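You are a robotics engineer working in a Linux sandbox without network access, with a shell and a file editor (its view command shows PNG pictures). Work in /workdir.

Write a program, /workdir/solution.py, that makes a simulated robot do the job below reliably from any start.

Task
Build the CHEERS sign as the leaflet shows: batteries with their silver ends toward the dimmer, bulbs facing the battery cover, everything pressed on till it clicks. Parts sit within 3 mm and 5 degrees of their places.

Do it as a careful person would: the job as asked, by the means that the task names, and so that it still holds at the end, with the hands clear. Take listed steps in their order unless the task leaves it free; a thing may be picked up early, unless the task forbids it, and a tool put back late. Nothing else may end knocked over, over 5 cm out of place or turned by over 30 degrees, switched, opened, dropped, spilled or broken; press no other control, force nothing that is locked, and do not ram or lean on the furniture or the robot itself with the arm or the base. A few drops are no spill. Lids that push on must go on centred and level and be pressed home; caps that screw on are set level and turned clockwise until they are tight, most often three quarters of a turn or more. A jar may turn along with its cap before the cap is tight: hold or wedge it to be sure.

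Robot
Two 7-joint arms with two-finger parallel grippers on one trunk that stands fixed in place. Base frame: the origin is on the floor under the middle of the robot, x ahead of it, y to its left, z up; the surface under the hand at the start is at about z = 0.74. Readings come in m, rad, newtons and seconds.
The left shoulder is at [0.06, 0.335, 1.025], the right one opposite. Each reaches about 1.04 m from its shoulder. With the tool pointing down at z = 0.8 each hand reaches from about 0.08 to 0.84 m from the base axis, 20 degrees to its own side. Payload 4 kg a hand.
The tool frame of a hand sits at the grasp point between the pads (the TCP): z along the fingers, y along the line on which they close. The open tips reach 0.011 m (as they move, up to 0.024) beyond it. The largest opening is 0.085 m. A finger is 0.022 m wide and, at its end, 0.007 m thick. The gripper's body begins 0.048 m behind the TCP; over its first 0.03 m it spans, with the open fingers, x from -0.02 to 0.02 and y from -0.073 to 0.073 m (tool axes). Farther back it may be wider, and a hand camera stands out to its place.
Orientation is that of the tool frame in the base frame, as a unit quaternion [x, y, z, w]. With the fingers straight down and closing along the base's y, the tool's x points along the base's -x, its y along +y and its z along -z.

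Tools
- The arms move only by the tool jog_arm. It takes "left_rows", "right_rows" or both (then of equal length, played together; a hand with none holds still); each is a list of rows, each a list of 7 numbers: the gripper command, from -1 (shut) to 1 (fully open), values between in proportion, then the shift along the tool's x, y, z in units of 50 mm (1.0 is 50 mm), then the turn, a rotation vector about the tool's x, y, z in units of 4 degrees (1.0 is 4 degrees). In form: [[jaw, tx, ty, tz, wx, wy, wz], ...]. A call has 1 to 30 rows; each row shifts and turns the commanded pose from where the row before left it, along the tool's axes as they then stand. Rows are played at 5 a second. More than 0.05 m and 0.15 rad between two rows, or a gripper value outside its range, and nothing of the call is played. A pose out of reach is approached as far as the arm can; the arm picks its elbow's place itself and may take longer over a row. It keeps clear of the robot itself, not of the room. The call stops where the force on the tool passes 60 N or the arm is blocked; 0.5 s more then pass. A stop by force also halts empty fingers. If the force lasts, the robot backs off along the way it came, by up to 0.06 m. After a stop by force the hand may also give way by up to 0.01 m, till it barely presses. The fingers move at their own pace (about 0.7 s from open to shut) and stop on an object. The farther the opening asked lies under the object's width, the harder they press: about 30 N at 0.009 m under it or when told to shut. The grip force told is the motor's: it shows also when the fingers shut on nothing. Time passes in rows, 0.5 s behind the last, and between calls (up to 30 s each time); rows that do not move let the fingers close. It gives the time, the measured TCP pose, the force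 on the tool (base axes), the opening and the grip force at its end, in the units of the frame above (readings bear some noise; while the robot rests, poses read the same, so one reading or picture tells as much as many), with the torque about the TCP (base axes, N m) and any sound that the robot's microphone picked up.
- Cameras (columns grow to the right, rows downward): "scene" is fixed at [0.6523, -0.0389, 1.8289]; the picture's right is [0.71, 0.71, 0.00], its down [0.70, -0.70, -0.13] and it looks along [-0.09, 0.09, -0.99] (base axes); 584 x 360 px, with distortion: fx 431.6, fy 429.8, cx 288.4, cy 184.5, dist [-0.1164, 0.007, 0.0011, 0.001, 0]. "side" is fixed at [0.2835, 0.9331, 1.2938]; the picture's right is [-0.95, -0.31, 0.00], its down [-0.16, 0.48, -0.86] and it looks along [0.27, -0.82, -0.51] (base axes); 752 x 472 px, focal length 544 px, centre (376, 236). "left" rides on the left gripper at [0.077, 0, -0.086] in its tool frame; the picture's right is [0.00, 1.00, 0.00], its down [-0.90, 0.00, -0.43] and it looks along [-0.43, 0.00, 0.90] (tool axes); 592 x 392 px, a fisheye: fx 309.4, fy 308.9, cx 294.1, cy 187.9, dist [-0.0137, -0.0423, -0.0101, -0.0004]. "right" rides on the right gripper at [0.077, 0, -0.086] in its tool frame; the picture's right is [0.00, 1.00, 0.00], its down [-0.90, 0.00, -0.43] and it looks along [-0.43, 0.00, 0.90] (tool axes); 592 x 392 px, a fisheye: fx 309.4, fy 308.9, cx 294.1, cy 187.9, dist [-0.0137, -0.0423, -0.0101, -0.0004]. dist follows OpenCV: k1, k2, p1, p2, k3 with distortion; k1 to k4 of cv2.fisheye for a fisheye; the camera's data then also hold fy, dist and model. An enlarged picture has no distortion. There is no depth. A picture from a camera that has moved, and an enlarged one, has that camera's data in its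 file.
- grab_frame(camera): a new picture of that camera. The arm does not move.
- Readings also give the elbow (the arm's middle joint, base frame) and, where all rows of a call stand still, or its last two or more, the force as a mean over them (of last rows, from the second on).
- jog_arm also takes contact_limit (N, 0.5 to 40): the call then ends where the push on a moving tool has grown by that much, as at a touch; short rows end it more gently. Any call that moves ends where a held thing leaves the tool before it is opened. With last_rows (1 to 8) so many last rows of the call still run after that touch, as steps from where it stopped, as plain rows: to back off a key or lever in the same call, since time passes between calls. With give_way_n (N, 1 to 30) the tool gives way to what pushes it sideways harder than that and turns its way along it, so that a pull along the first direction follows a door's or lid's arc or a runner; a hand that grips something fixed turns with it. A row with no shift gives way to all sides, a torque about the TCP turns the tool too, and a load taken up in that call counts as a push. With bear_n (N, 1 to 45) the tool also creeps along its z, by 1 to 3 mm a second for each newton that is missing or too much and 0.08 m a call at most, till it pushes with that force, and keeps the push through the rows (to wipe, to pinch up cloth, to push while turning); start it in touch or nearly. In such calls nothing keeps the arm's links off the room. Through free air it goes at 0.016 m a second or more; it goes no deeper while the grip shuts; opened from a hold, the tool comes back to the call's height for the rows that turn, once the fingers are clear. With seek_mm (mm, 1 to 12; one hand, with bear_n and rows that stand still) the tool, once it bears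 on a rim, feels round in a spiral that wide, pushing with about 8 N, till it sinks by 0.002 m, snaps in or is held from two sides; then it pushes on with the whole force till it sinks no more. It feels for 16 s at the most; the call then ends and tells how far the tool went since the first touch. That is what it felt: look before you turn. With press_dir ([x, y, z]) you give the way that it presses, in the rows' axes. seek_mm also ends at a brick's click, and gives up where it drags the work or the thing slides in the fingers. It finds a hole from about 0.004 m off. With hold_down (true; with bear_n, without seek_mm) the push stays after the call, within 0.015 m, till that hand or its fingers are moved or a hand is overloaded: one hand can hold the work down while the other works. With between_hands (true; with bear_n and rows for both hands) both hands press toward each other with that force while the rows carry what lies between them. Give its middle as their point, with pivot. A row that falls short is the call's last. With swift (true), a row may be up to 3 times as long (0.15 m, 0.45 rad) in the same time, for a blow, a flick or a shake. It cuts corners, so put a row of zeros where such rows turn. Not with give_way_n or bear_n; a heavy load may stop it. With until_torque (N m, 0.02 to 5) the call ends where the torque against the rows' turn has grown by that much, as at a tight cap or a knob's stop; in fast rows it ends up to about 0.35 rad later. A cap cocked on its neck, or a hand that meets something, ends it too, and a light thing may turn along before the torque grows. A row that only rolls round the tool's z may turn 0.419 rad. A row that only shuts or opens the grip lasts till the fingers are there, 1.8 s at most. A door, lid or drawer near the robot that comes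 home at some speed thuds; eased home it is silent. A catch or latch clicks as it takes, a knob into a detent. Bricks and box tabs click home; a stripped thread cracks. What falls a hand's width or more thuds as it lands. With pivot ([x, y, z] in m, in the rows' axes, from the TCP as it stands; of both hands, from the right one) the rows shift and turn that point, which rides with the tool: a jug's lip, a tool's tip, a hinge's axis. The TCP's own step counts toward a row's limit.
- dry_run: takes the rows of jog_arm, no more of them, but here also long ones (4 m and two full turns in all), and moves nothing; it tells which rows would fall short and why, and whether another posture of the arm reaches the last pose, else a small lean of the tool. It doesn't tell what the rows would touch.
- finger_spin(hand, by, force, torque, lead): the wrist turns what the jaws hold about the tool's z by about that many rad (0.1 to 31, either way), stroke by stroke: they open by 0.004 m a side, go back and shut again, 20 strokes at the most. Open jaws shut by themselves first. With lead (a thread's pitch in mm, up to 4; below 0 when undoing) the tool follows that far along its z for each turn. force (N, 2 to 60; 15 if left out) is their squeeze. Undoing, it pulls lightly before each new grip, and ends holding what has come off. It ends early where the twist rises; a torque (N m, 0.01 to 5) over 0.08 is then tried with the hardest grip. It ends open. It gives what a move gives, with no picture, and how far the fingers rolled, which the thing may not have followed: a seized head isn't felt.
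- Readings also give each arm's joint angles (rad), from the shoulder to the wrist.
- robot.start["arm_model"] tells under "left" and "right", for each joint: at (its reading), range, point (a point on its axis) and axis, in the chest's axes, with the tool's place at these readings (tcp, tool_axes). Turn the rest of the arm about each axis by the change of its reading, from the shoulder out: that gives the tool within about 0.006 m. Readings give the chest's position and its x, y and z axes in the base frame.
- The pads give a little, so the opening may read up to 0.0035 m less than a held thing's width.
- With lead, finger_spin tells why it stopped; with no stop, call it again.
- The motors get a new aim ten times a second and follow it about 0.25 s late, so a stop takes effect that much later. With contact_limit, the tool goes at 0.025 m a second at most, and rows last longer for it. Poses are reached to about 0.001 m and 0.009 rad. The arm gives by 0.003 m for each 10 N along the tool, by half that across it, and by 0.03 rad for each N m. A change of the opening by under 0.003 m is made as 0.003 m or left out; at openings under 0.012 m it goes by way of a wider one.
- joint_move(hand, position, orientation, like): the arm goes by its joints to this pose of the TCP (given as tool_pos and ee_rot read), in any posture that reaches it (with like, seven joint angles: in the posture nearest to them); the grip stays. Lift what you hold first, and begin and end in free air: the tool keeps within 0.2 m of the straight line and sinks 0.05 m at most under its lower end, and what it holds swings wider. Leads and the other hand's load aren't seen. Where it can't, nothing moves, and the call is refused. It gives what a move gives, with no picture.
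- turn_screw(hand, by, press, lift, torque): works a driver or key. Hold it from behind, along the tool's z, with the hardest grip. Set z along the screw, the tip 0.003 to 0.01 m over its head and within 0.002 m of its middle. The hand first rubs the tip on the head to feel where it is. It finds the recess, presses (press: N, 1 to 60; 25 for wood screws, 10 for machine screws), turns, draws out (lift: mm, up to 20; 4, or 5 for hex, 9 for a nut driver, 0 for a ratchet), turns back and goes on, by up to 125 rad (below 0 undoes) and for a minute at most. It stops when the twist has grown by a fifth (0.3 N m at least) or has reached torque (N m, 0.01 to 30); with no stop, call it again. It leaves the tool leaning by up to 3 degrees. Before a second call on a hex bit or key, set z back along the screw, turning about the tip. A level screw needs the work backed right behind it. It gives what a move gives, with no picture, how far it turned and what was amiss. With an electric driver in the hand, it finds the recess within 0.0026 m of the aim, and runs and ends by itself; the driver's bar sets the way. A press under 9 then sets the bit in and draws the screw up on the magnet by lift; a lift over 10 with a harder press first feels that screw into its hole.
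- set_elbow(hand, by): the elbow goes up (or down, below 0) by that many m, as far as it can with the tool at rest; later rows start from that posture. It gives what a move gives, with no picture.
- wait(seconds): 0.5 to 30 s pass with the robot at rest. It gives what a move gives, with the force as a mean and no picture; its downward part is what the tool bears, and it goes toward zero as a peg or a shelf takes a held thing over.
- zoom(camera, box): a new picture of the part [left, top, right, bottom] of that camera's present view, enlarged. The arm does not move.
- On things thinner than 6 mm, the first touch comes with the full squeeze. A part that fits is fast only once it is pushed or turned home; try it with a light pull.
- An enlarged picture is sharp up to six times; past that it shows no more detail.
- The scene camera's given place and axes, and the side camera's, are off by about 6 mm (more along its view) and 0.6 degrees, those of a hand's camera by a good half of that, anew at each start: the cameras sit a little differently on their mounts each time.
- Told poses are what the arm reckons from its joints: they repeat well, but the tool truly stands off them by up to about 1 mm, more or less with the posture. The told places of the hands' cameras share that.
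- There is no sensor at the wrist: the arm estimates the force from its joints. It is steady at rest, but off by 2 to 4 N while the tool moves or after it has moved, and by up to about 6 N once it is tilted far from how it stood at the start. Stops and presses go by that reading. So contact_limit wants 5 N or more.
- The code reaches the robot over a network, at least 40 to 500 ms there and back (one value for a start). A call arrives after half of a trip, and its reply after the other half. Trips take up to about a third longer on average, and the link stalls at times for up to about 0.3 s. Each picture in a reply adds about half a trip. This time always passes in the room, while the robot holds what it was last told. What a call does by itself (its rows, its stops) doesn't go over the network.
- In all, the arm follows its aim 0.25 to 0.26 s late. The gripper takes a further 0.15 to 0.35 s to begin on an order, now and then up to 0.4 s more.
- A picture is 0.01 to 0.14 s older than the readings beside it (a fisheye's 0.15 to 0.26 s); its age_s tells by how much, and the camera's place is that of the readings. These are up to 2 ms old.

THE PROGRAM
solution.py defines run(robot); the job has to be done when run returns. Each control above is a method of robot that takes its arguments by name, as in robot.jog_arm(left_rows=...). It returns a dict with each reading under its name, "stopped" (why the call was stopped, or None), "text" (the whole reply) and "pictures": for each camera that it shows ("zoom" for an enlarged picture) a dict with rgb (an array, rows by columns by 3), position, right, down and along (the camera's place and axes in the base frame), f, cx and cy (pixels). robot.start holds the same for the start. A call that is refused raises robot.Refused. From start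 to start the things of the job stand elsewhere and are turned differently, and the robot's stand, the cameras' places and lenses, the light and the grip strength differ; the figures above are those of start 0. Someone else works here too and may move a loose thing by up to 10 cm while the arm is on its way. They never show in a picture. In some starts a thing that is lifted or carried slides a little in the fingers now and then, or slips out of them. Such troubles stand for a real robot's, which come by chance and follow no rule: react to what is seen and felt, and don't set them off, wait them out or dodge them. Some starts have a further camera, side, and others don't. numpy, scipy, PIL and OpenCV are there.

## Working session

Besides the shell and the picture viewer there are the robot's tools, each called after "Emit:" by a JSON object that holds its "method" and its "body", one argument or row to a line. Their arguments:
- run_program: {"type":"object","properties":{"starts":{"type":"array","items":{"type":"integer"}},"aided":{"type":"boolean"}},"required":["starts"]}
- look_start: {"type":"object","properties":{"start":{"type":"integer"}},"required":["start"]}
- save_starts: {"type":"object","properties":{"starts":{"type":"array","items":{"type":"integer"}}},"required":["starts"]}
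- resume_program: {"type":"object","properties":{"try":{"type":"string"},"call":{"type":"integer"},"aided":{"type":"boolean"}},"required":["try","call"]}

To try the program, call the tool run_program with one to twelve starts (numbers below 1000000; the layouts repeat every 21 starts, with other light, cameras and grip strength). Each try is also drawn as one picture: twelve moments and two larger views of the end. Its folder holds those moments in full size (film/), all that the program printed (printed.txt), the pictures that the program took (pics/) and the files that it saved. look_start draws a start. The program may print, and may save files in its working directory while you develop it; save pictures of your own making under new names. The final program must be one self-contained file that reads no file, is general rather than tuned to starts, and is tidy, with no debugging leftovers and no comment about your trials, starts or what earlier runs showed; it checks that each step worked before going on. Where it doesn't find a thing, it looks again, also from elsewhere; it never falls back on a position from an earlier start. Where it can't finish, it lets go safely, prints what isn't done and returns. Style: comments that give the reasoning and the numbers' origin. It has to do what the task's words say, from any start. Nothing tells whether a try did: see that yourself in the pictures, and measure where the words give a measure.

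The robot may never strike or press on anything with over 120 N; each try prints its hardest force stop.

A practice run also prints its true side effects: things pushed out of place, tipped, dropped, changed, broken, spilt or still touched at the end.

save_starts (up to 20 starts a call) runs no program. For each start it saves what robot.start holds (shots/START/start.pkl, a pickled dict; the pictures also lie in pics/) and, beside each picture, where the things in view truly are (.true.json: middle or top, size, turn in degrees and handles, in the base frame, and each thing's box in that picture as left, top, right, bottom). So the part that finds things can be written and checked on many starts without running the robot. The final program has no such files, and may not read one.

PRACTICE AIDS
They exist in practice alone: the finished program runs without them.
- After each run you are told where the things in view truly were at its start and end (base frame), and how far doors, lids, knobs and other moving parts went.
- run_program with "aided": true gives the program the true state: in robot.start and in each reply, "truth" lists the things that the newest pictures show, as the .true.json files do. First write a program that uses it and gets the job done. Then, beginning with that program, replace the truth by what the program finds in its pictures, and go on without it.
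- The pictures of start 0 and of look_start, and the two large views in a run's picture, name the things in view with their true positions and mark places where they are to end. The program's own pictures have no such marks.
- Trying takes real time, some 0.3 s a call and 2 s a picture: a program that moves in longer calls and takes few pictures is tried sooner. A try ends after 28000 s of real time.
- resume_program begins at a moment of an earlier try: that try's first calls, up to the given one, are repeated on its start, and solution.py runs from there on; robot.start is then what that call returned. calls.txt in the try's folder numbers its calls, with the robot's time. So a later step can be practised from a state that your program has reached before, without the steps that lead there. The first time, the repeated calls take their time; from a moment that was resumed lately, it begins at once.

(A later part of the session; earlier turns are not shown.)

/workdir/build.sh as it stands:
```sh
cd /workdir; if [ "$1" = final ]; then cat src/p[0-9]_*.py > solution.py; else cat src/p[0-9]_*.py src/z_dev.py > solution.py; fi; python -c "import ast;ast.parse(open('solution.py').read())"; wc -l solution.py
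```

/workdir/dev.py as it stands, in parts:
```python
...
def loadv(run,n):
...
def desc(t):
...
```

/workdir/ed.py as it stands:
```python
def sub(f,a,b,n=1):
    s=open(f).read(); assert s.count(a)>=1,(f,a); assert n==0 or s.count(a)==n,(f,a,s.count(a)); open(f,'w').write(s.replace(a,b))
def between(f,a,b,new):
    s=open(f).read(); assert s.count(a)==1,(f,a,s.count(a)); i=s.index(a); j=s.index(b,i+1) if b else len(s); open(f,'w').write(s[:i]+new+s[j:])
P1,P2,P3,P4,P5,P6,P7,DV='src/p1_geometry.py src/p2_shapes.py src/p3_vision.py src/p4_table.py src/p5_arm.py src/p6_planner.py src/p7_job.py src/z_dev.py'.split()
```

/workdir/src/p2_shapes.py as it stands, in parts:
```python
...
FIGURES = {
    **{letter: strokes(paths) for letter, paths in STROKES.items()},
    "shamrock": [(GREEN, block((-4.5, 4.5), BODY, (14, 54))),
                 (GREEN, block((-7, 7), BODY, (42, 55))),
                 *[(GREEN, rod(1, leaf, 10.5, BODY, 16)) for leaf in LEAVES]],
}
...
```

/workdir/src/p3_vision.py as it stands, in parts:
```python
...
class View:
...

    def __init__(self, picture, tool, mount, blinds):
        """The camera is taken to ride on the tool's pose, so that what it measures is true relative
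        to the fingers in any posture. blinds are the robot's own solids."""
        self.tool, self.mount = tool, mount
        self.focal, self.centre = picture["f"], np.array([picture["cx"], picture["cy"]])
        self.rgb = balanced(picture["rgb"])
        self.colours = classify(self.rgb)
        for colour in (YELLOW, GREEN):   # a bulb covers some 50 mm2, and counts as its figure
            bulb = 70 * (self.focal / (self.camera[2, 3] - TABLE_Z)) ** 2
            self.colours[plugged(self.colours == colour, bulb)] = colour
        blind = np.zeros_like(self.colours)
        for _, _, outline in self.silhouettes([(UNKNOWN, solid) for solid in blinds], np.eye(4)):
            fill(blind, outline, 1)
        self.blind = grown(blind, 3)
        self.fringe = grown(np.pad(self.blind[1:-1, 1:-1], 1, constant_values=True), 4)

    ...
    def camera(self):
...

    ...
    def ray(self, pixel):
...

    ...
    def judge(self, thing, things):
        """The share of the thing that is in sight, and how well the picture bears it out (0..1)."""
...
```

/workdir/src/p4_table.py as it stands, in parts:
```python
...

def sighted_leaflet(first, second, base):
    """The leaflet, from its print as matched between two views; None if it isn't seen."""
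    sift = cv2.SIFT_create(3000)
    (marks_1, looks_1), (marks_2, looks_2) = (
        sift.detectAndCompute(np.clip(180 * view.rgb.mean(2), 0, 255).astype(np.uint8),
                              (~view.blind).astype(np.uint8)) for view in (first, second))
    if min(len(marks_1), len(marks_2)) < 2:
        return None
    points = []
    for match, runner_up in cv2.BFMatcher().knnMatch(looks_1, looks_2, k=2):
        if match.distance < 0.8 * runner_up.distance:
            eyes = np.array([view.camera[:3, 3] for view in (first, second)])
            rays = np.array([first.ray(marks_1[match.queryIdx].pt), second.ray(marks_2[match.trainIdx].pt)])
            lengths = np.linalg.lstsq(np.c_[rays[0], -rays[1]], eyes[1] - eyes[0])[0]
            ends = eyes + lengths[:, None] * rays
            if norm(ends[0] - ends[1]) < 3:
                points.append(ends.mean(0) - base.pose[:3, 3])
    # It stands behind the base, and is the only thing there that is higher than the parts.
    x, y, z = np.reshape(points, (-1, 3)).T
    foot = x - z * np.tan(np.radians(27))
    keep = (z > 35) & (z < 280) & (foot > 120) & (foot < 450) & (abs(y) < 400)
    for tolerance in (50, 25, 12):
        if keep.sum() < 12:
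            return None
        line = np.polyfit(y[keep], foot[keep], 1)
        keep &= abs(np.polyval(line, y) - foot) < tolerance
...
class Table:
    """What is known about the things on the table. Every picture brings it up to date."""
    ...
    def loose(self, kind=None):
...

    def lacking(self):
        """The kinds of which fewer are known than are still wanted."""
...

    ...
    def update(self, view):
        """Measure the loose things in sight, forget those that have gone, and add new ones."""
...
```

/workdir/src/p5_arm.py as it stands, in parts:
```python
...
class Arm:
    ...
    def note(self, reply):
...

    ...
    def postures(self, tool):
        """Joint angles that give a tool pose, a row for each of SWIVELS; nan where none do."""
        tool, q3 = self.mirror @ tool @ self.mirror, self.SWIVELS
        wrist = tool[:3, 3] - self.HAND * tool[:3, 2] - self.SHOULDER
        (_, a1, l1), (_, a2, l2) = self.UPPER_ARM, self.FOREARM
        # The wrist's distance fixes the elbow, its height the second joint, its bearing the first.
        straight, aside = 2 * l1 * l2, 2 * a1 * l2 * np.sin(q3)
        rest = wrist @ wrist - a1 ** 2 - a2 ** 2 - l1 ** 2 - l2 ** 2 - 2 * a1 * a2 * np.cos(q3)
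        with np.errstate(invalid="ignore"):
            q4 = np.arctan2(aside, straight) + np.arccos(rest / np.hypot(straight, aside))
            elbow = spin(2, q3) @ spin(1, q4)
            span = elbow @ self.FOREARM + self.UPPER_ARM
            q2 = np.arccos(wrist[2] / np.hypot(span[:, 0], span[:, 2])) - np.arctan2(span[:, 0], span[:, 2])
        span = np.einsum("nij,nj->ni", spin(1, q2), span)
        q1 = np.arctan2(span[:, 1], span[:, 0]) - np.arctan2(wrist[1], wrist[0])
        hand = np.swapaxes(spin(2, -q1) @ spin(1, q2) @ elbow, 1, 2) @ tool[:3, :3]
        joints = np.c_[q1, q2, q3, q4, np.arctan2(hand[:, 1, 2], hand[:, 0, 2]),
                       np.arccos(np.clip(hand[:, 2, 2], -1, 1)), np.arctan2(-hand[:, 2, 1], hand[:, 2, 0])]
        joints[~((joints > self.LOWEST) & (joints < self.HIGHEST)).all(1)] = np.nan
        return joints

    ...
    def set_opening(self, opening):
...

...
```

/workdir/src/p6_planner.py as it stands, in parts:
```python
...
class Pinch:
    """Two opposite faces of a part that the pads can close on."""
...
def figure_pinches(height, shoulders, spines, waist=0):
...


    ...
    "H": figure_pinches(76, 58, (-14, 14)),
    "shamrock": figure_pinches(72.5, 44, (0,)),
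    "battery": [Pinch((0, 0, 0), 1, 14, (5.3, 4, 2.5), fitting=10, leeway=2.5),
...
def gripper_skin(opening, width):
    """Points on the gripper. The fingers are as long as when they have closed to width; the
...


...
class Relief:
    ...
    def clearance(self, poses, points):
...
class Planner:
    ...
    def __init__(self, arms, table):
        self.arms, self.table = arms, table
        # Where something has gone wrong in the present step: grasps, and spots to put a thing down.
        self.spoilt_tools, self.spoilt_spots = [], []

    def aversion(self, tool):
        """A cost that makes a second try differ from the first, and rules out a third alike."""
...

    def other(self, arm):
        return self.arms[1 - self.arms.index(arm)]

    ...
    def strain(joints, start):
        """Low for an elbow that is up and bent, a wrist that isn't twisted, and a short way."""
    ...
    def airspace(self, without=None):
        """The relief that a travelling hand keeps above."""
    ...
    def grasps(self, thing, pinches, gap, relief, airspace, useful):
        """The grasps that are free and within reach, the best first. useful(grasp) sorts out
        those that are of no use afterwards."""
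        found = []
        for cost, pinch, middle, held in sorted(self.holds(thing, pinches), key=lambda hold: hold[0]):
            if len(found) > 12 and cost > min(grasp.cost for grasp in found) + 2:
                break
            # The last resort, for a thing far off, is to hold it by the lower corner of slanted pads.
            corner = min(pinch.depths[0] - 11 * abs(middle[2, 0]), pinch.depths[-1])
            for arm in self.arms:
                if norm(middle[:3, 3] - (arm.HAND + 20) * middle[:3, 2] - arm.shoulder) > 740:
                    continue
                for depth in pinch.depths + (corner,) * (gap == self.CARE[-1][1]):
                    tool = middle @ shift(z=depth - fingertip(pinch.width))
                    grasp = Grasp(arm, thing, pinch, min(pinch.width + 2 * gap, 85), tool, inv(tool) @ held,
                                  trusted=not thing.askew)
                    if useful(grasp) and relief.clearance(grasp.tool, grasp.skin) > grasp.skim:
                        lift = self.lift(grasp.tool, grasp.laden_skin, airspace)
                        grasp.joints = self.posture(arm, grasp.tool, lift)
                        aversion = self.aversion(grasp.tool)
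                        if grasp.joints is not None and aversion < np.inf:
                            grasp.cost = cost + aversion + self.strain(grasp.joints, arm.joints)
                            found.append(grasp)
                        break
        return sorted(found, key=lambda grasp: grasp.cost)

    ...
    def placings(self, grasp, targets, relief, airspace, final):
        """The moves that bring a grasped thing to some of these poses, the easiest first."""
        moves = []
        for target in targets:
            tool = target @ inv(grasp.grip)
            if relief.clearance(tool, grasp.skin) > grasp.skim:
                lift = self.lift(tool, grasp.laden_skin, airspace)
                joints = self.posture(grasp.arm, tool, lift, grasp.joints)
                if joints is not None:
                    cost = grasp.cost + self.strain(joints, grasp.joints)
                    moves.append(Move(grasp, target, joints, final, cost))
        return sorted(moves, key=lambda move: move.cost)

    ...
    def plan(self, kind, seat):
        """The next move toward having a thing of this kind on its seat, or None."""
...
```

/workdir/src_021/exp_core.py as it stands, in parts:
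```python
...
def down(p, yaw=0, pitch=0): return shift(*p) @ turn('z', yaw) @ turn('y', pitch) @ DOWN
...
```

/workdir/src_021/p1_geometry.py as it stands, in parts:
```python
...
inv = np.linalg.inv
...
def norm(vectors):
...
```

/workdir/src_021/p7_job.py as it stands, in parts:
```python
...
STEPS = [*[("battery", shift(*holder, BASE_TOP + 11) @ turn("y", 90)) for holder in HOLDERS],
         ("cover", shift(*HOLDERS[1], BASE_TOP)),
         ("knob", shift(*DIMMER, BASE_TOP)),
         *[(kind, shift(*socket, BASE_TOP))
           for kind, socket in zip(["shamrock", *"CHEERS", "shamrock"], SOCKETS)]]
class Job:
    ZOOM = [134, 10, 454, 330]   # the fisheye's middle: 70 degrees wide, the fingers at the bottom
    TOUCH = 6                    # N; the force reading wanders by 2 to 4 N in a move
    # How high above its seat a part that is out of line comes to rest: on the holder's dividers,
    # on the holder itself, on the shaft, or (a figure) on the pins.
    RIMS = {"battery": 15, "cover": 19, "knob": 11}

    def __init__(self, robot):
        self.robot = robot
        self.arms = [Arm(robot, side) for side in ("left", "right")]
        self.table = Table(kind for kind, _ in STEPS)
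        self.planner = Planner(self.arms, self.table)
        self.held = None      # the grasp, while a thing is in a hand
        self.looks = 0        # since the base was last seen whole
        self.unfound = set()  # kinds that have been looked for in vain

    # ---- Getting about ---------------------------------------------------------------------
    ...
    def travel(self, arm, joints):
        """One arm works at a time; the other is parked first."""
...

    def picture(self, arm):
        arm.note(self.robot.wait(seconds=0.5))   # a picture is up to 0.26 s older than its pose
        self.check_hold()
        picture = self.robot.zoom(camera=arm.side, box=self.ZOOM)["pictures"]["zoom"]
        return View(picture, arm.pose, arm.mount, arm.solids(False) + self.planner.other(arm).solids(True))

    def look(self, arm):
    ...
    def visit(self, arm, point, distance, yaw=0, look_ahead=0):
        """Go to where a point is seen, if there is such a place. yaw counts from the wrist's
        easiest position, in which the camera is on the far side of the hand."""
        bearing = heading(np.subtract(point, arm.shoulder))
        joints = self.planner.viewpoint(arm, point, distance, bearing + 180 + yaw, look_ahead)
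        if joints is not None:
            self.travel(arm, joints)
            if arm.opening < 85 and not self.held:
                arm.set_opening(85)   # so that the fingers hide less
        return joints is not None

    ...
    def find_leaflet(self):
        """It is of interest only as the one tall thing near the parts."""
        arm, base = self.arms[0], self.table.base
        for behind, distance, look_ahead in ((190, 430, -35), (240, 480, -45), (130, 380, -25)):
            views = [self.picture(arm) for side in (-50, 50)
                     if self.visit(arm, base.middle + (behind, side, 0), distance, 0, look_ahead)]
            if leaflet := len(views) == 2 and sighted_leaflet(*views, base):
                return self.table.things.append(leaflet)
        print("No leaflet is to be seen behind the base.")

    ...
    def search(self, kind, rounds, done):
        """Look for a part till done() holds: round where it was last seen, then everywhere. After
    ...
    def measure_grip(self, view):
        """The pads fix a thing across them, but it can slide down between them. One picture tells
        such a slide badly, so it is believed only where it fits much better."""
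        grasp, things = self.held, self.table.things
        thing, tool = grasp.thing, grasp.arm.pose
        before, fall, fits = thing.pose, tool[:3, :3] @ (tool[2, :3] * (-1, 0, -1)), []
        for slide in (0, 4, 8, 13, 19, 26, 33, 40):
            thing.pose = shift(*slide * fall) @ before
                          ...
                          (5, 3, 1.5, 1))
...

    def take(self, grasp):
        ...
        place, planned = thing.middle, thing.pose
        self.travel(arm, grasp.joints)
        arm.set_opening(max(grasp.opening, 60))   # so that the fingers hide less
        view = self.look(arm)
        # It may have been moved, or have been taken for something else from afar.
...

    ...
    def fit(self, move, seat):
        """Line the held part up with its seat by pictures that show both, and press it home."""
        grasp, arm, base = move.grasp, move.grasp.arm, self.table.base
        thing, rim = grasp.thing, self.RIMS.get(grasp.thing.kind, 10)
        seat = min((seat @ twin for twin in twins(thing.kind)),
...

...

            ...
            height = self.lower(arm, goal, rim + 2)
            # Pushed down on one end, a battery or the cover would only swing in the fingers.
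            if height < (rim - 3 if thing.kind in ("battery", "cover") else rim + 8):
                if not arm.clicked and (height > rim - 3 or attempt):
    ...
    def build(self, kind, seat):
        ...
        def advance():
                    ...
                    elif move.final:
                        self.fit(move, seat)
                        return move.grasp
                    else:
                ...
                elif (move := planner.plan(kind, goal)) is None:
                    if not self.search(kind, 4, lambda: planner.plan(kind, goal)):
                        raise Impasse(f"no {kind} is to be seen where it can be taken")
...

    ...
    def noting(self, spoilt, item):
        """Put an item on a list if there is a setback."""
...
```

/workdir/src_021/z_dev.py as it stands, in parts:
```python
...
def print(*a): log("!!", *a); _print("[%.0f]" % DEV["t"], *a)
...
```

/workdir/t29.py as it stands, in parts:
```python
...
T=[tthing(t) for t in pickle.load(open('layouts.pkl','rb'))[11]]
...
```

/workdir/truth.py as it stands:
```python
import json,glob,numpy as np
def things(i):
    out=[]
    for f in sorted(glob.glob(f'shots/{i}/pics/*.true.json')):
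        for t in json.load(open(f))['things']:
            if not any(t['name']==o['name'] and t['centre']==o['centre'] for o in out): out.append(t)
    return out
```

```bash
cd /workdir && for s in 48 49 51 52 54 56 57 59; do echo "== $s"; grep -E '!!|SEARCH|EXAMINE|IDENTIFY|refused|UNTRUSTED' runs/021_start$s/log.txt | sed 's/  */ /g' | cut -c1-130; done; python lg.py 021_start57 300 480 all | cut -c1-160 | grep -B3 -A12 "TAKE.*cover" | head -50
```

```text
== 48
[ 386.1] ~ refused joint_move it found no way there; nothing moved
[ 522.4] !! Setback: the C has slipped out of the fingers
[ 522.4] SEARCH C 2
[ 600.4] v50 grip [ 1.4 0.1 13.6] d [1.5 0.1 0. ] [ 0. 0. -0.] 0.47 0.53 w 17.7 UNTRUSTED
[ 600.4] !! Setback: the C has slid too far in the fingers
[ 608.0] !! Setback: the C has slipped out of the fingers
[ 608.0] SEARCH C 2
[ 655.6] !! Setback: the C lies otherwise than was thought
[ 699.9] IDENTIFY C [406.2 351.3 778. ] yaw -30.0 up [0. 0. 1.]
[ 814.8] ~ refused joint_move it found no way there; nothing moved
[ 973.2] v73 grip [-1. 0.1 26.9] d [-0.4 0.1 12.9] [0.1 0. 0. ] 0.38 0.91 w 17.7 UNTRUSTED
[ 973.2] !! Setback: the E has slid too far in the fingers
[ 985.5] v74 grip [-0.8 0.1 26.9] d [ 0.1 -0. 0. ] [-0. 0.1 -0. ] 0.54 0.94 w 17.7 UNTRUSTED
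[1110.6] ~ refused joint_move it found no way there; nothing moved
[1350.8] ~ refused joint_move it found no way there; nothing moved
[1494.7] !! Setback: the shamrock has slipped out of the fingers
[1494.7] SEARCH shamrock 2
[1507.8] IDENTIFY shamrock [380.2 -6. 776.2] yaw 148.2 up [0. 0. 1.]
[1569.2] !! END pictures 109
== 49
[ 357.0] v30 grip [ 0.4 0.1 19. ] d [ 0.4 0.1 -0. ] [-0. -0. 0.] 0.88 0.25 w 30.8 UNTRUSTED
[ 612.8] !! Setback: the fingers did not close on the C as they should
[ 620.1] !! Setback: the C is not where it was
[1390.2] !! Setback: the S has slipped out of the fingers
[1390.2] SEARCH S 2
[1494.1] v88 grip [ 0.4 0.4 14. ] d [ 0.2 0.4 -0. ] [-0. -0. 0.] 0.60 0.26 w 17.2 UNTRUSTED
[1508.0] IDENTIFY S [455.6 -20.6 778. ] yaw 90.0 up [0. 0. 1.]
[1550.3] ~ refused joint_move it found no way there; nothing moved
[1806.3] !! END pictures 103
== 51
[ 131.4] SEARCH R 2
[ 932.0] ~ refused joint_move it found no way there; nothing moved
[1386.9] !! END pictures 102
== 52
[ 767.7] ~ refused joint_move it found no way there; nothing moved
[ 914.2] ~ refused joint_move it found no way there; nothing moved
[1179.0] ~ refused joint_move it found no way there; nothing moved
[1324.2] ~ refused joint_move it found no way there; nothing moved
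[1446.8] v92 grip [-0.3 -0.1 19. ] d [-1. -0.1 -0. ] [-0. -0.1 0. ] 0.83 0.50 w 47.3 UNTRUSTED
[1522.1] !! END pictures 96
== 54
[ 562.5] !! Setback: the C is not where it was
[ 562.5] SEARCH C 2
[ 772.4] !! Setback: the H has slipped out of the fingers
[ 772.4] SEARCH H 2
[ 908.7] !! Setback: the E has slipped out of the fingers
[ 908.7] SEARCH E 2
[ 943.9] !! Setback: the E has slipped out of the fingers
[ 943.9] SEARCH E 2
[1036.4] v73 grip [-0.6 -0.1 40.5] d [-0.1 0. 18.7] [0.1 0. 0. ] 0.32 0.95 w 17.6 UNTRUSTED
[1036.4] !! Setback: the E has slid too far in the fingers
[1047.0] v74 grip [ 0.2 -0.3 40.5] d [ 0.8 -0.2 -0. ] [0.1 0. 0. ] 0.71 0.61 w 17.6 UNTRUSTED
[1175.2] !! Setback: the E has slipped out of the fingers
[1175.2] SEARCH E 2
[1689.8] !! END pictures 108
== 56
[ 272.0] !! Setback: the battery has slipped out of the fingers
[ 272.0] SEARCH battery 2
[ 429.8] !! Setback: the cover has slipped out of the fingers
[ 429.8] SEARCH cover 2
[ 484.3] EXAMINE cover [424.5 291.7 751.5] from v40
[ 624.7] ~ refused joint_move it found no way there; nothing moved
[ 738.9] !! Setback: the C has slipped out of the fingers
[ 738.9] SEARCH C 2
[ 770.7] !! Setback: the C has slipped out of the fingers
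[ 770.7] SEARCH C 2
[ 800.7] ~ refused joint_move it found no way there; nothing moved
[1010.6] v72 grip [-1.1 0. 28.1] d [-1.1 0. 14.2] [ 0.1 -0.1 -0. ] 0.48 0.97 w 17.5 UNTRUSTED
[1010.6] !! Setback: the H has slid too far in the fingers
[1021.2] v73 grip [-1.1 0. 28.1] d [0. 0. 0.] [ 0. -0.2 0. ] 0.57 0.95 w 17.5 UNTRUSTED
[1406.1] !! Setback: the R met something above the table
[1409.4] v96 grip [ 0.3 -0. 17.5] d [-0.8 -0. -0. ] [-0. -0. 0.] 0.77 0.07 w 44.5 UNTRUSTED
[1432.3] !! Setback: the R is not where it was
[1451.5] ~ refused joint_move it found no way there; nothing moved
[1502.8] !! Setback: the R has slipped out of the fingers
[1502.8] SEARCH R 2
[1519.8] EXAMINE R [491.4 135.5 766. ] from v103
[1554.0] IDENTIFY R [493.9 141.7 778. ] yaw -168.8 up [0. 0. 1.]
[1650.7] !! Setback: the S has slipped out of the fingers
[1650.7] SEARCH S 2
[1825.8] ~ refused joint_move it found no way there; nothing moved
[1919.8] !! END pictures 126
== 57
[ 319.7] !! Setback: the fingers met something on their way to the cover
[ 333.3] EXAMINE cover [745.7 97.3 751.5] from v31
[ 470.8] !! Setback: the shamrock has slipped out of the fingers
[ 470.8] SEARCH shamrock 2
[ 530.8] ~ refused joint_move it found no way there; nothing moved
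[ 641.3] !! Setback: the C has slipped out of the fingers
[ 641.3] SEARCH C 2
[ 674.4] ~ refused joint_move it found no way there; nothing moved
[ 889.9] v66 grip [-1. 0. 40.7] d [-0.3 -0. 25.9] [0. 0. 0.] 0.25 0.84 w 17.6 UNTRUSTED
[ 889.9] !! Setback: the H has slid too far in the fingers
[ 900.5] v67 grip [-0.6 0. 40.7] d [ 0.4 -0. -0. ] [0. 0. 0.] 0.70 0.55 w 17.6 UNTRUSTED
[1129.5] ~ refused joint_move it found no way there; nothing moved
[1562.2] ~ refused joint_move it found no way there; nothing moved
[1651.1] !! END pictures 109
== 59
[ 160.8] !! Setback: the fingers did not close on the battery as they should
[ 174.8] !! Setback: the battery is not where it was
[ 467.0] ~ refused joint_move it found no way there; nothing moved
[ 572.4] !! Setback: the C has slipped out of the fingers
[ 572.4] SEARCH C 2
[ 781.7] v59 grip [-1.6 -0.1 32.9] d [-1.1 -0.1 18.2] [-0. -0. 0.] 0.24 0.99 w 17.6 UNTRUSTED
[ 781.7] !! Setback: the H has slid too far in the fingers
[ 791.2] !! Setback: the H has slipped out of the fingers
[ 791.2] SEARCH H 2
[ 794.5] IDENTIFY H [452.9 330.7 778. ] yaw 22.5 up [0. 0. 1.]
[1449.3] !! END pictures 99
== runs/021_start57
[ 303.2] confirmed battery after 1
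[ 303.2] TAKE left cover [745.8 97.4 751.5] yaw 114.0 std pinch 0 slant 16 lean 0 open 45
[ 309.0] v29 * moved rest [664.1 100.4 743. ] yaw 90.2 std [-3. 0.7 0. ]
[ 318.1] ~ jog_arm {'contact_limit': 6} stopped in row 7 (left hand): touch
[ 319.7] ~ jog_arm {'contact_limit': 6} stopped in row 4 (left hand): touch
[ 319.7] lower h 17.5 True err [-0.1 1.1] [-0.2 -0.1 -0.3]
[ 319.7] !! Setback: the fingers met something on their way to the cover
[ 321.0] TAKE left cover [745.7 97.3 751.5] yaw 113.9 std pinch 0 slant 16 lean 0 open 45
[ 333.3] EXAMINE cover [745.7 97.3 751.5] from v31
[ 338.6] v31 - lost cover [725.6 88.1 751.5] yaw 114.0 std
[ 338.6] v31 + new cover [733.5 70.2 751.5] yaw 114.0 std 1.00 0.97
[ 355.2] -> cover [733.6 70.5 751.5] yaw 114.0 std 1.00 askew False
[ 355.2] TAKE left cover [733.6 70.5 751.5] yaw 114.0 std pinch 0 slant 16 lean 0 open 45
[ 372.9] lower h 0.2 True err [0.5 0. ] [-0.1 0.1 -0.1]
[ 376.7] FIT cover
[ 381.0] v35 grip [ 2.6 -0.1 15.5] d [ 2.4 -0.1 0. ] [ 0. 0.1 -0. ] 0.82 0.96 w 31.2
[ 386.2] lower h -0.5 False err [-0.2 1. ] [ 0. -0. 0.]
[ 387.6] v36 grip [ 2.5 -0.2 15.5] d [-0.1 -0.2 0. ] [0. 0.2 0.1] 0.75 0.94 w 31.2
[ 392.2] lower h 1.6 False err [-0.3 -0.1] [ 0.2 -0.1 0.3]
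[ 394.9] ~ jog_arm {'bear_n': 25} heard: snap
[ 394.9] press 25 {} True [-0.3 0.5 0.6]
[ 400.2] confirmed cover after 1
[ 400.2] TAKE right knob [ 757.5 -149.5 748.6] yaw 11.4 std pinch 0 slant 8 lean 0 open 36
[ 422.8] lower h -0.1 True err [-0.4 0.2] [-0.2 -0.1 -0.1]
[ 426.3] FIT knob
```

```bash
cd /workdir && export OMP_NUM_THREADS=1 && cat > e3.py <<'EOF'
from ed import *
between(P4,'def sighted_leaflet(','    # It stands behind the base','''def shared_marks(first, second):
    """The places of the printed marks that two views both show."""
    sift = cv2.SIFT_create(3000)
    (marks_1, looks_1), (marks_2, looks_2) = (
        sift.detectAndCompute(np.clip(180 * view.rgb.mean(2), 0, 255).astype(np.uint8),
                              (~view.blind).astype(np.uint8)) for view in (first, second))
    if min(len(marks_1), len(marks_2)) < 2:
        return
    eyes = np.array([view.camera[:3, 3] for view in (first, second)])
    for match, runner_up in cv2.BFMatcher().knnMatch(looks_1, looks_2, k=2):
        if match.distance < 0.8 * runner_up.distance:
            rays = np.array([first.ray(marks_1[match.queryIdx].pt), second.ray(marks_2[match.trainIdx].pt)])
            lengths = np.linalg.lstsq(np.c_[rays[0], -rays[1]], eyes[1] - eyes[0])[0]
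            ends = eyes + lengths[:, None] * rays
            if norm(ends[0] - ends[1]) < 3:
                yield ends.mean(0)


def sighted_leaflet(views, base):
    """The leaflet, from its print as seen in a row of views; None if it isn't seen."""
    points = [point - base.pose[:3, 3] for pair in itertools.pairwise(views) for point in shared_marks(*pair)]
''')
sub(P7,'''            views = [self.picture(arm) for side in (-50, 50)
                     if self.visit(arm, base.middle + (behind, side, 0), distance, 0, look_ahead)]
            if leaflet := len(views) == 2 and sighted_leaflet(*views, base):''','''            views = [self.picture(arm) for side in (-50, 50, 150, 250)
                     if self.visit(arm, base.middle + (behind, side, 0), distance, 0, look_ahead)]
            if leaflet := sighted_leaflet(views, base):''')
# opening
sub(P7,'''    def picture(self, arm):
        arm.note(''','''    def picture(self, arm):
        """An empty hand is first opened wide if there is room, so that its fingers hide less."""
        if arm.opening < 85 and not self.held:
            if self.planner.airspace().clearance(arm.pose, gripper_skin(85, 0)) > 0:
                arm.set_opening(85)
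        arm.note(''')
sub(P7,'''            if arm.opening < 85 and not self.held:
                arm.set_opening(85)   # so that the fingers hide less
        return joints''','''        return joints''')
sub(P7,'''        self.travel(arm, grasp.joints)
        arm.set_opening(max(grasp.opening, 60))   # so that the fingers hide less
''','''        arm.set_opening(min(arm.opening, grasp.opening))   # the way there may be too narrow for more
        self.travel(arm, grasp.joints)
''')
# hidden load
sub(P7,'''        before, fall, fits =''','''        if view.judge(thing, things)[0] < 0.2:   # hidden by its neighbour, whose edges would mislead
            return
        before, fall, fits =''')
# press limits
between(P7,'    # How high above its seat','\n    def __init__','''    # How high above its seat a part that is out of line comes to rest: on the holder's dividers,
    # on the holder itself, on the shaft, or on the pins. Then the greatest height from which it is
    # pressed: a battery or the cover that is pushed on one end would only swing in the fingers, and
    # so would a knob that has slid down in them.
    HEIGHTS = {"battery": (15, 12), "cover": (19, 16), "knob": (11, 12), **dict.fromkeys(FIGURES, (10, 18))}
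''')
sub(P7,'thing, rim = grasp.thing, self.RIMS.get(grasp.thing.kind, 10)','thing, (rim, pressable) = grasp.thing, self.HEIGHTS[grasp.thing.kind]')
sub(P7,'''            # Pushed down on one end, a battery or the cover would only swing in the fingers.
            if height < (rim - 3 if thing.kind in ("battery", "cover") else rim + 8):''','''            if height < pressable:''')
# aversion
sub(P7,'''                        self.fit(move, seat)
                        return''','''                        with self.noting(planner.spoilt_tools, move.target @ inv(move.grasp.grip)):
                            self.fit(move, seat)
                        return''')
sub(P7,'''                    if not self.search(kind, 4, lambda: planner.plan(kind, goal)):''','''                    if planner.spoilt_tools:   # a grasp that has failed before is better than none
                        planner.spoilt_tools.clear()
                    elif not self.search(kind, 4, lambda: planner.plan(kind, goal)):''')
between(P6,'        # Where something has gone wrong','    def other(self','''        # Where something has gone wrong in the present step: tool poses, and spots to put a thing down.
        self.spoilt_tools, self.spoilt_spots = [], []

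    def failures(self, tool):
        """How many there have been at about this pose. Each adds 3 to its cost, so that a second try
        differs from the first, and two rule a grasp out."""
        return sum(norm(tool[:3, 3] - other[:3, 3]) < 15 and np.trace(tool.T[:3, :3] @ other[:3, :3]) > 2.96
                   for other in self.spoilt_tools)   # that trace means 11 degrees

''')
sub(P6,'''                        aversion = self.aversion(grasp.tool)
                        if grasp.joints is not None and aversion < np.inf:
                            grasp.cost = cost + aversion + self.strain(grasp.joints, arm.joints)''','''                        failures = self.failures(grasp.tool)
                        if grasp.joints is not None and failures < 2:
                            grasp.cost = cost + 3 * failures + self.strain(grasp.joints, arm.joints)''')
sub(P6,'cost = grasp.cost + self.strain(joints, grasp.joints)','cost = grasp.cost + 3 * self.failures(tool) + self.strain(joints, grasp.joints)')
sub(P6,'''    "shamrock": figure_pinches(72.5, 44, (0,)),''','''    "shamrock": figure_pinches(72.5, 44, (0,)) + [Pinch((0, 0, 67), 0, 21, (7, 4, 1), 4)],   # its top leaf''')
EOF
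python e3.py; python t29.py; grep -n aversion *.py src/*.py | grep -v solution | head
```

```text
shamrock [844.2  -11.62 750.71] yaw -103.0 up [ 0.    1.   -0.03] shamrock [844.24 -12.06 751.01] yaw -103.0 up [ 0.    1.   -0.03] [4.38 2.76 0.   0.   0.   0.43]
-4 -6 right pinch 2 slant 42 lean 0 open 54 lift 65 way 1 0.9s
0 -6 right pinch 2 slant 42 lean 0 open 54 lift 65 way 1 0.9s
4 -6 left pinch 4 slant 33 lean 0 open 31 lift 65 way 1 0.9s
8 -6 left pinch 4 slant 33 lean 0 open 31 lift 65 way 1 0.9s
12 -6 left pinch 4 slant 33 lean 0 open 31 lift 65 way 1 0.9s
-4 0 left pinch 2 slant 33 lean 0 open 54 lift 65 way 1 0.8s
0 0 left pinch 2 slant 33 lean 0 open 54 lift 65 way 1 0.8s
4 0 left pinch 4 slant 33 lean 0 open 31 lift 65 way 1 0.9s
8 0 left pinch 4 slant 33 lean 0 open 31 lift 65 way 1 0.9s
12 0 left pinch 4 slant 33 lean 0 open 31 lift 65 way 1 0.9s
-4 6 left pinch 2 slant 33 lean 0 open 54 lift 65 way 1 0.8s
0 6 left pinch 2 slant 33 lean 0 open 54 lift 65 way 1 0.8s
4 6 left pinch 2 slant 33 lean 0 open 54 lift 65 way 1 0.8s
8 6 left pinch 4 slant 33 lean 0 open 31 lift 65 way 1 0.9s
12 6 left pinch 4 slant 33 lean 0 open 31 lift 65 way 1 0.8s
e3.py:59:# aversion
e3.py:77:sub(P6,'''                        aversion = self.aversion(grasp.tool)
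e3.py:78:                        if grasp.joints is not None and aversion < np.inf:
e3.py:79:                            grasp.cost = cost + aversion + self.strain(grasp.joints, arm.joints)''','''                        failures = self.failures(grasp.tool)
```

```bash
cd /workdir && export OMP_NUM_THREADS=1 && (python t3.py "range(0,20)" > o3.txt 2>&1 &) ; timeout 560 python t7.py "ST" 2>&1 | tail -40; cat o3.txt | tail -25 | cut -c1-200
```

```text
1 True [ 0.17  0.7   0.    0.    0.   -0.26] 0.3
Traceback (most recent call last):
  File "/workdir/t7.py", line 24, in <module>
    t0=time.time(); lf=sighted_leaflet(vs[8],vs[9],tb.base); tl=[t for t in T if t.kind=='leaflet']
                       ~~~~~~~~~~~~~~~^^^^^^^^^^^^^^^^^^^^^
TypeError: sighted_leaflet() takes 2 positional arguments but 3 were given
```

```bash
cd /workdir && export OMP_NUM_THREADS=1 && sed -i 's/sighted_leaflet(vs\[8\],vs\[9\],tb.base)/sighted_leaflet(vs[8:10],tb.base)/' t7.py; timeout 560 python t7.py "ST" 2>&1 | tail -50 | cut -c1-140; cat o3.txt | tail -25 | cut -c1-200
```

```text
1 True [ 0.17  0.7   0.    0.    0.   -0.26] 0.4
    t 12.9
    OFF knob [442.45  50.61 748.6 ] yaw 11.8 up [0. 0. 1.] true knob [443.   51.  748.6] yaw 35.0 up [0. 0. 1.]
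    err max [2.46 6.78] mean [1.19 0.83]
2 True [ 0.07  0.48  0.    0.    0.   -0.08] 0.3
    t 10.7
    err max [2.87 4.83] mean [1.47 0.84]
3 True [-0.21 -0.23  0.    0.    0.    0.12] 0.3
    t 14.1
    OFF knob [ 619.8  -172.16  748.6 ] yaw -12.8 up [0. 0. 1.] true knob [ 620.  -172.   748.6] yaw -170.0 up [0. 0. 1.]
    err max [2.01 7.16] mean [0.88 0.83]
4 True [-0.49 -0.14  0.    0.    0.   -0.02] 0.3
    t 14.1
    OFF rest [728.98 160.45 743.  ] yaw 87.1 up [0. 0. 1.] true rest [724. 159. 743.] yaw -93.0 up [0. 0. 1.]
    err max [5.19 5.15] mean [2.09 0.62]
6 True [-0.21  1.9   0.    0.    0.   -0.41] 0.3
    t 12.4
    OFF knob [ 703.13 -158.88  748.6 ] yaw -8.9 up [0. 0. 1.] true knob [ 703.  -158.   748.6] yaw 120.0 up [0. 0. 1.]
    err max [3.71 6.08] mean [2.22 0.86]
7 True [ 0.28  0.14  0.    0.    0.   -0.07] 0.2
    t 9.9
    OFF rest [711.87 119.4  743.  ] yaw 84.2 up [0. 0. 1.] true rest [709. 128. 743.] yaw -96.0 up [0. 0. 1.]
    MISS shamrock [ 388.21 -129.86  751.01] yaw -56.0 up [ 0.    1.   -0.03]
    err max [9.07 0.8 ] mean [1.47 0.31]
8 True [ 0.15  0.07  0.    0.    0.   -0.13] 0.3
    t 10.4
    OFF knob [402.54 271.98 748.6 ] yaw -7.2 up [0. 0. 1.] true knob [402.  272.  748.6] yaw -165.0 up [0. 0. 1.]
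    MISS E [ 670. -231.  751.] yaw 62.0 up [ 0.    1.   -0.03]
    err max [4.   7.17] mean [1.63 0.91]
9 True [0.3  0.   0.   0.   0.   0.02] 0.3
    t 9.3
    OFF knob [643.77  54.26 748.6 ] yaw 6.1 up [0. 0. 1.] true knob [645.   55.  748.6] yaw -45.0 up [0. 0. 1.]
    MISS R [410. 405. 751.] yaw 78.0 up [ 0.    1.   -0.03]
    err max [2.09 6.15] mean [0.96 0.92]
10 True [ 0.23  1.48  0.    0.    0.   -0.39] 0.3
    t 10.5
    err max [3.86 1.18] mean [1.75 0.51]
11 True [-0.06  0.48  0.    0.    0.   -0.1 ] 0.3
    t 12.0
    err max [2.14 1.07] mean [0.96 0.36]
12 True [-0.9   1.23  0.    0.    0.   -0.11] 0.3
    t 13.5
    err max [2.96 2.97] mean [1.31 0.45]
0 bat:L0 bat:L0 bat:R6/6TTL0 cov:L0 kno:L0 sha:R1L0 C:R1L0 H:L1L1L0 E:R1L0 E:L1L1L0 R:L1L0 S:L1L1R0 sha:R1L0 | 13s max 5.7 trav 304 legs 79
1 bat:L0 bat:L0 bat:R0/6 cov:L0 kno:L0 sha:R1L0 C:L1L0 H:L1L0 E:L1L0 E:R1L0 R:L1R0 S:L1R0 sha:R1R1L0 | 7s max 0.9 trav 279 legs 77
2 bat:L0 bat:L0 bat:L0 cov:L0 kno:L0 sha:R1L0 C:R1L1L0 H:L1L0 E:L1L0 E:R1L1L0 R:L1L0 S:L1/6tL1R0 sha:R1L0 | 7s max 0.6 trav 318 legs 90
3 bat:L0 bat:L0 bat:R0R0 cov:L0 kno:R0 sha:R1L0 C:R1R1L0 H:L1L1L0 E:L1L1L0 E:R1L1R0 R:L1L1R0 S:L1L1R0 sha:R1L0 | 9s max 0.5 trav 347 legs 81
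4 bat:L0 bat:L0 bat:L2tL0 cov:L0/6 kno:L0 sha:R1L0 C:R1L0 H:L1L0 E:L1L0 E:R1R1L0 R:L1L0 S:L1L1R0 sha:R1R0 | 8s max 1.0 trav 277 legs 86
5 bat:L0 bat:L0 bat:L0 cov:L3/11L0 kno:L0 sha:R1L0 C:R1L1L0 H:L1L1L0 E:L1/6L1L0 E:R1R1L0 R:L3L1R0 S:L1L1R0 sha:R1R0 | 9s max 1.0 trav 317 legs 91
6 bat:L0 bat:R0 bat:R0 cov:L0 kno:R0 sha:R1L0 C:R1L1L0 H:L1L1L0 E:L1L0 E:L1L1L0 R:L1L0 S:L1L1R0 sha:L1L1R0 | 7s max 0.7 trav 325 legs 84
7 bat:L0 bat:L0 bat:R0 cov:R0R0 kno:R0 sha:L1L0 C:R1R1L0 H:L1L0 E:L1L1L0 E:R1L1R0 R:L1L0 S:L1L1R0 sha:L1R1R0 | 7s max 0.4 trav 324 legs 100
8 bat:L0 bat:L0 bat:L2L0 cov:L0 kno:L0 sha:R1L0 C:R1L0 H:L1L0 E:L1L0 E:R1R1L0 R:L1L1L0 S:L1L1L0 sha:L1L1R0 | 7s max 0.6 trav 265 legs 85
9 bat:L0/6 bat:L0 bat:L6tL0 cov:L0 kno:L0 sha:R1L0 C:R1L1L0 H:L1L0 E:L1L0 E:R1L0 R:L1L1L0 S:L1L0 sha:R1R1L0 | 7s max 1.2 trav 311 legs 87
10 bat:L0 bat:L0 bat:R0 cov:R0L0 kno:R0 sha:R1L0 C:R1L1L0 H:R1L1L0 E:R1L1L0 E:L1L1L0 R:L1L0 S:L1L1R0 sha:R1L0 | 8s max 0.4 trav 338 legs 88
11 bat:L0 bat:L0 bat:R0 cov:L0 kno:L0 sha:R1L0 C:R1L0 H:L1L0 E:R1L0 E:L1L0 R:L1L0 S:L2tL1L0 sha:L2tR0 | 9s max 1.5 trav 276 legs 80
12 bat:L0 bat:L0 bat:R0 cov:L0 kno:R0 sha:R1L0 C:R1L1L0 H:L1L1L0 E:L1L0 E:R1R1L0 R:L1L1R0 S:L1R0 sha:L1R0 | 7s max 0.6 trav 336 legs 84
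13 bat:L0 bat:R0 bat:L0L0 cov:L0 kno:R0 sha:R1L0 C:R1L1L0 H:L1L0 E:L1L0 E:L1L1L0 R:L1L1L0 S:L1L0 sha:R1L0 | 7s max 0.6 trav 303 legs 91
14 bat:L0/6 bat:L3L0 bat:L6tL0 cov:L0/6 kno:L0 sha:R1L0 C:R1L0 H:L2tL1tL1L1L0 E:L1L0 E:L1L1L0 R:L1L1L0 S:L1L0 sha:R1L1R0 | 11s max 1.7 trav 342 legs 95
15 bat:R0 bat:L0 bat:L0 cov:L0 kno:R0 sha:R1L1L0 C:R1L0 H:L1L1L0 E:L1L0 E:R1R1L0 R:L1tR0 S:L1L1R0 sha:R1R1L0 | 7s max 0.4 trav 315 legs 82
16 bat:L0 bat:R0 bat:L0 cov:L0/6 kno:L0 sha:L1L0 C:R1L0 H:L1L1L0 E:R1L0 E:L1L1L0 R:L1L0 S:L1R1L0 sha:R1L0 | 6s max 0.5 trav 306 legs 79
17 bat:L0 bat:L0 bat:L0 cov:L0 kno:L0 sha:L1L1L0 C:R1L0 H:L1L0 E:L1L0 E:L1L0 R:L1L1L0 S:L1L0 sha:R1R1L0 | 6s max 0.7 trav 281 legs 91
```

```bash
cd /workdir && export OMP_NUM_THREADS=1 && cat > t30.py <<'EOF'
from dev import *
for a in sys.argv[1:]:
    run,n=a.split(':'); v=loadv(run,int(n)); tb=Table(k for k,_ in STEPS); tb.things=v.things
    tb.base=next(t for t in tb.things if t.kind=='base')
    for t in tb.things:
        if t.seat is not None: tb.wanted[t.kind]-=1
    tb.wanted['battery']=0
    edge=lambda: [desc(t)+' m%.2f s%.2f'%(t.match,t.sided) for t in tb.loose() if t.kind in FIGURES and abs(t.pose[2,1])<.9]
    print(a,edge(),dict(tb.lacking())); tb.update(v); print('    ->',edge(),dict(tb.lacking()))
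EOF
python t30.py 021_start55:{109,118,133,140,153,174} 021_start50:{94,95,96,103}; python lg.py 021_start50 | cut -c1-150 | grep -A22 "E has slipped" | head -40
```

```text
021_start55:109 [] {'E': 1}
    -> ['E [466.59 197.2  763.07] yaw 49.6 up [ 1.    0.   -0.02] m0.73 s0.00'] {}
021_start55:118 ['E [465.67 193.81 763.07] yaw 52.5 up [ 1.    0.   -0.02] m1.00 s0.00'] {}
    -> ['E [471.6  199.77 763.07] yaw -128.8 up [-1.    0.   -0.02] m0.86 s0.00'] {}
021_start55:133 ['E [406.42 200.17 778.  ] yaw 120.0 up [0. 0. 1.] m1.00 s0.00'] {}
    -> ['E [406.97 199.77 778.  ] yaw -59.8 up [0. 0. 1.] m0.81 s0.80'] {}
021_start55:140 ['E [403.47 159.48 778.  ] yaw 120.0 up [0. 0. 1.] m1.00 s0.00'] {}
    -> ['E [404.01 157.25 778.  ] yaw -59.6 up [0. 0. 1.] m0.81 s0.81'] {}
021_start55:153 ['E [403.5  159.47 778.  ] yaw 120.0 up [0. 0. 1.] m1.00 s0.00'] {}
    -> ['E [406.82 156.68 778.  ] yaw -60.1 up [0. 0. 1.] m0.81 s0.79'] {}
021_start55:174 ['E [399.64 158.91 778.  ] yaw 120.0 up [0. 0. 1.] m1.00 s0.00'] {}
    -> ['E [404.26 152.66 778.  ] yaw -58.9 up [0. 0. 1.] m0.84 s0.80'] {}
021_start50:94 [] {'E': 1}
    -> ['E [399.05 248.72 778.  ] yaw -0.2 up [0. 0. 1.] m0.90 s0.00'] {}
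021_start50:95 ['S [399.05 248.72 778.  ] yaw -0.2 up [0. 0. 1.] m1.00 s0.00'] {'E': 1}
    -> ['E [399.86 248.21 778.  ] yaw 1.4 up [0. 0. 1.] m0.82 s0.00'] {}
021_start50:96 ['E [399.86 248.21 778.  ] yaw 1.4 up [0. 0. 1.] m1.00 s0.00'] {}
    -> ['E [399.75 248.45 778.  ] yaw -179.8 up [0. 0. 1.] m0.85 s0.78'] {}
021_start50:103 ['E [405.09 249.73 778.  ] yaw 0.0 up [0. 0. 1.] m1.00 s0.00'] {}
    -> ['E [409.07 249.2  778.  ] yaw -179.9 up [0. 0. 1.] m0.86 s0.77'] {}
[1008.8] !! Setback: the E has slipped out of the fingers
[1008.8] SEARCH E 2
[1017.3] v90 + new E [401.8 101.9 750.6] yaw 73.8 down 1.00 0.92
[1017.3] search -> True
[1017.3] TAKE left E [401.8 101.9 750.6] yaw 73.8 down pinch 1 slant 33 lean 0 open 61
[1037.0] PUT E [405.2 250.2 778. ] yaw 180.0 std
[1060.4] TAKE left E [405.2 250.2 778. ] yaw 180.0 std pinch 0 slant 0 lean 0 open 32
[1086.0] ~ joint_move {} stopped (left hand): the held thing left the tool; the commanded pose is now the measured one
[1087.8] !! Setback: the E has slipped out of the fingers
[1087.8] SEARCH E 2
[1091.0] v94 + new S [399.1 248.7 778. ] yaw -0.2 std 1.00 0.90
[1099.8] v95 - lost S [399.2 246.6 778. ] yaw -2.8 std
[1099.8] v95 + new E [399.9 248.2 778. ] yaw 1.4 std 1.00 0.82
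[1099.8] search -> True
[1099.8] IDENTIFY E [399.9 248.2 778. ] yaw 1.4 std
[1106.5] TAKE left E [399.7 248.5 778. ] yaw 0.2 std pinch 0 slant 0 lean 0 open 32
[1148.5] press 25 {} False [ 0.7 -0.2 -0.3]
[1170.8] ~ jog_arm {'bear_n': 25, 'seek_mm': 4} the left tool went since the first touch: [0.0005, -0.0014, -0.0003]
[1170.8] press 25 {'seek_mm': 4} False [ 0.7 -1.8 0.6]
[1173.5] press 30 {} False [ 0.8 -1.1 -1. ]
[1195.8] ~ jog_arm {'bear_n': 25, 'seek_mm': 5} the left tool went since the first touch: [0.0001, 0.0001, -0.0004]
[1195.8] press 25 {'seek_mm': 5} False [ 0.2 -0.3 -0.2]
[1198.5] press 35 {} False [ 0.4 -0.5 -12.8]
[1200.5] !! Setback: the E does not click home
[1202.8] PUT E [405.1 249.7 778. ] yaw 0.0 std
[1209.6] v102 grip [-4.4 0.9 14.3] d [-4.2 -0.4 -0. ] [-0.1 -0. 0. ] 0.38 0.91 w 17.7 UNTRUSTED
[1221.2] IDENTIFY E [405.1 249.7 778. ] yaw 0.0 std
[1226.8] v103 * moved E [409.1 249.2 778. ] yaw 0.1 std [ 4. -0.5 0. ]
[1226.8] TAKE left E [409.1 249.2 778. ] yaw 0.1 std pinch 0 slant 0 lean 0 open 32
[1269.2] press 25 {} False [ 0.7 -0.9 -0.3]
[1291.7] ~ jog_arm {'bear_n': 25, 'seek_mm': 4} the left tool went since the first touch: [0.0008, -0.0027, 0.0]
```

```bash
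cd /workdir && sh build.sh && awk 'length>110' src/p*.py | head; rm -rf src_022; cp -r src src_022
```

```text
2076 solution.py
```

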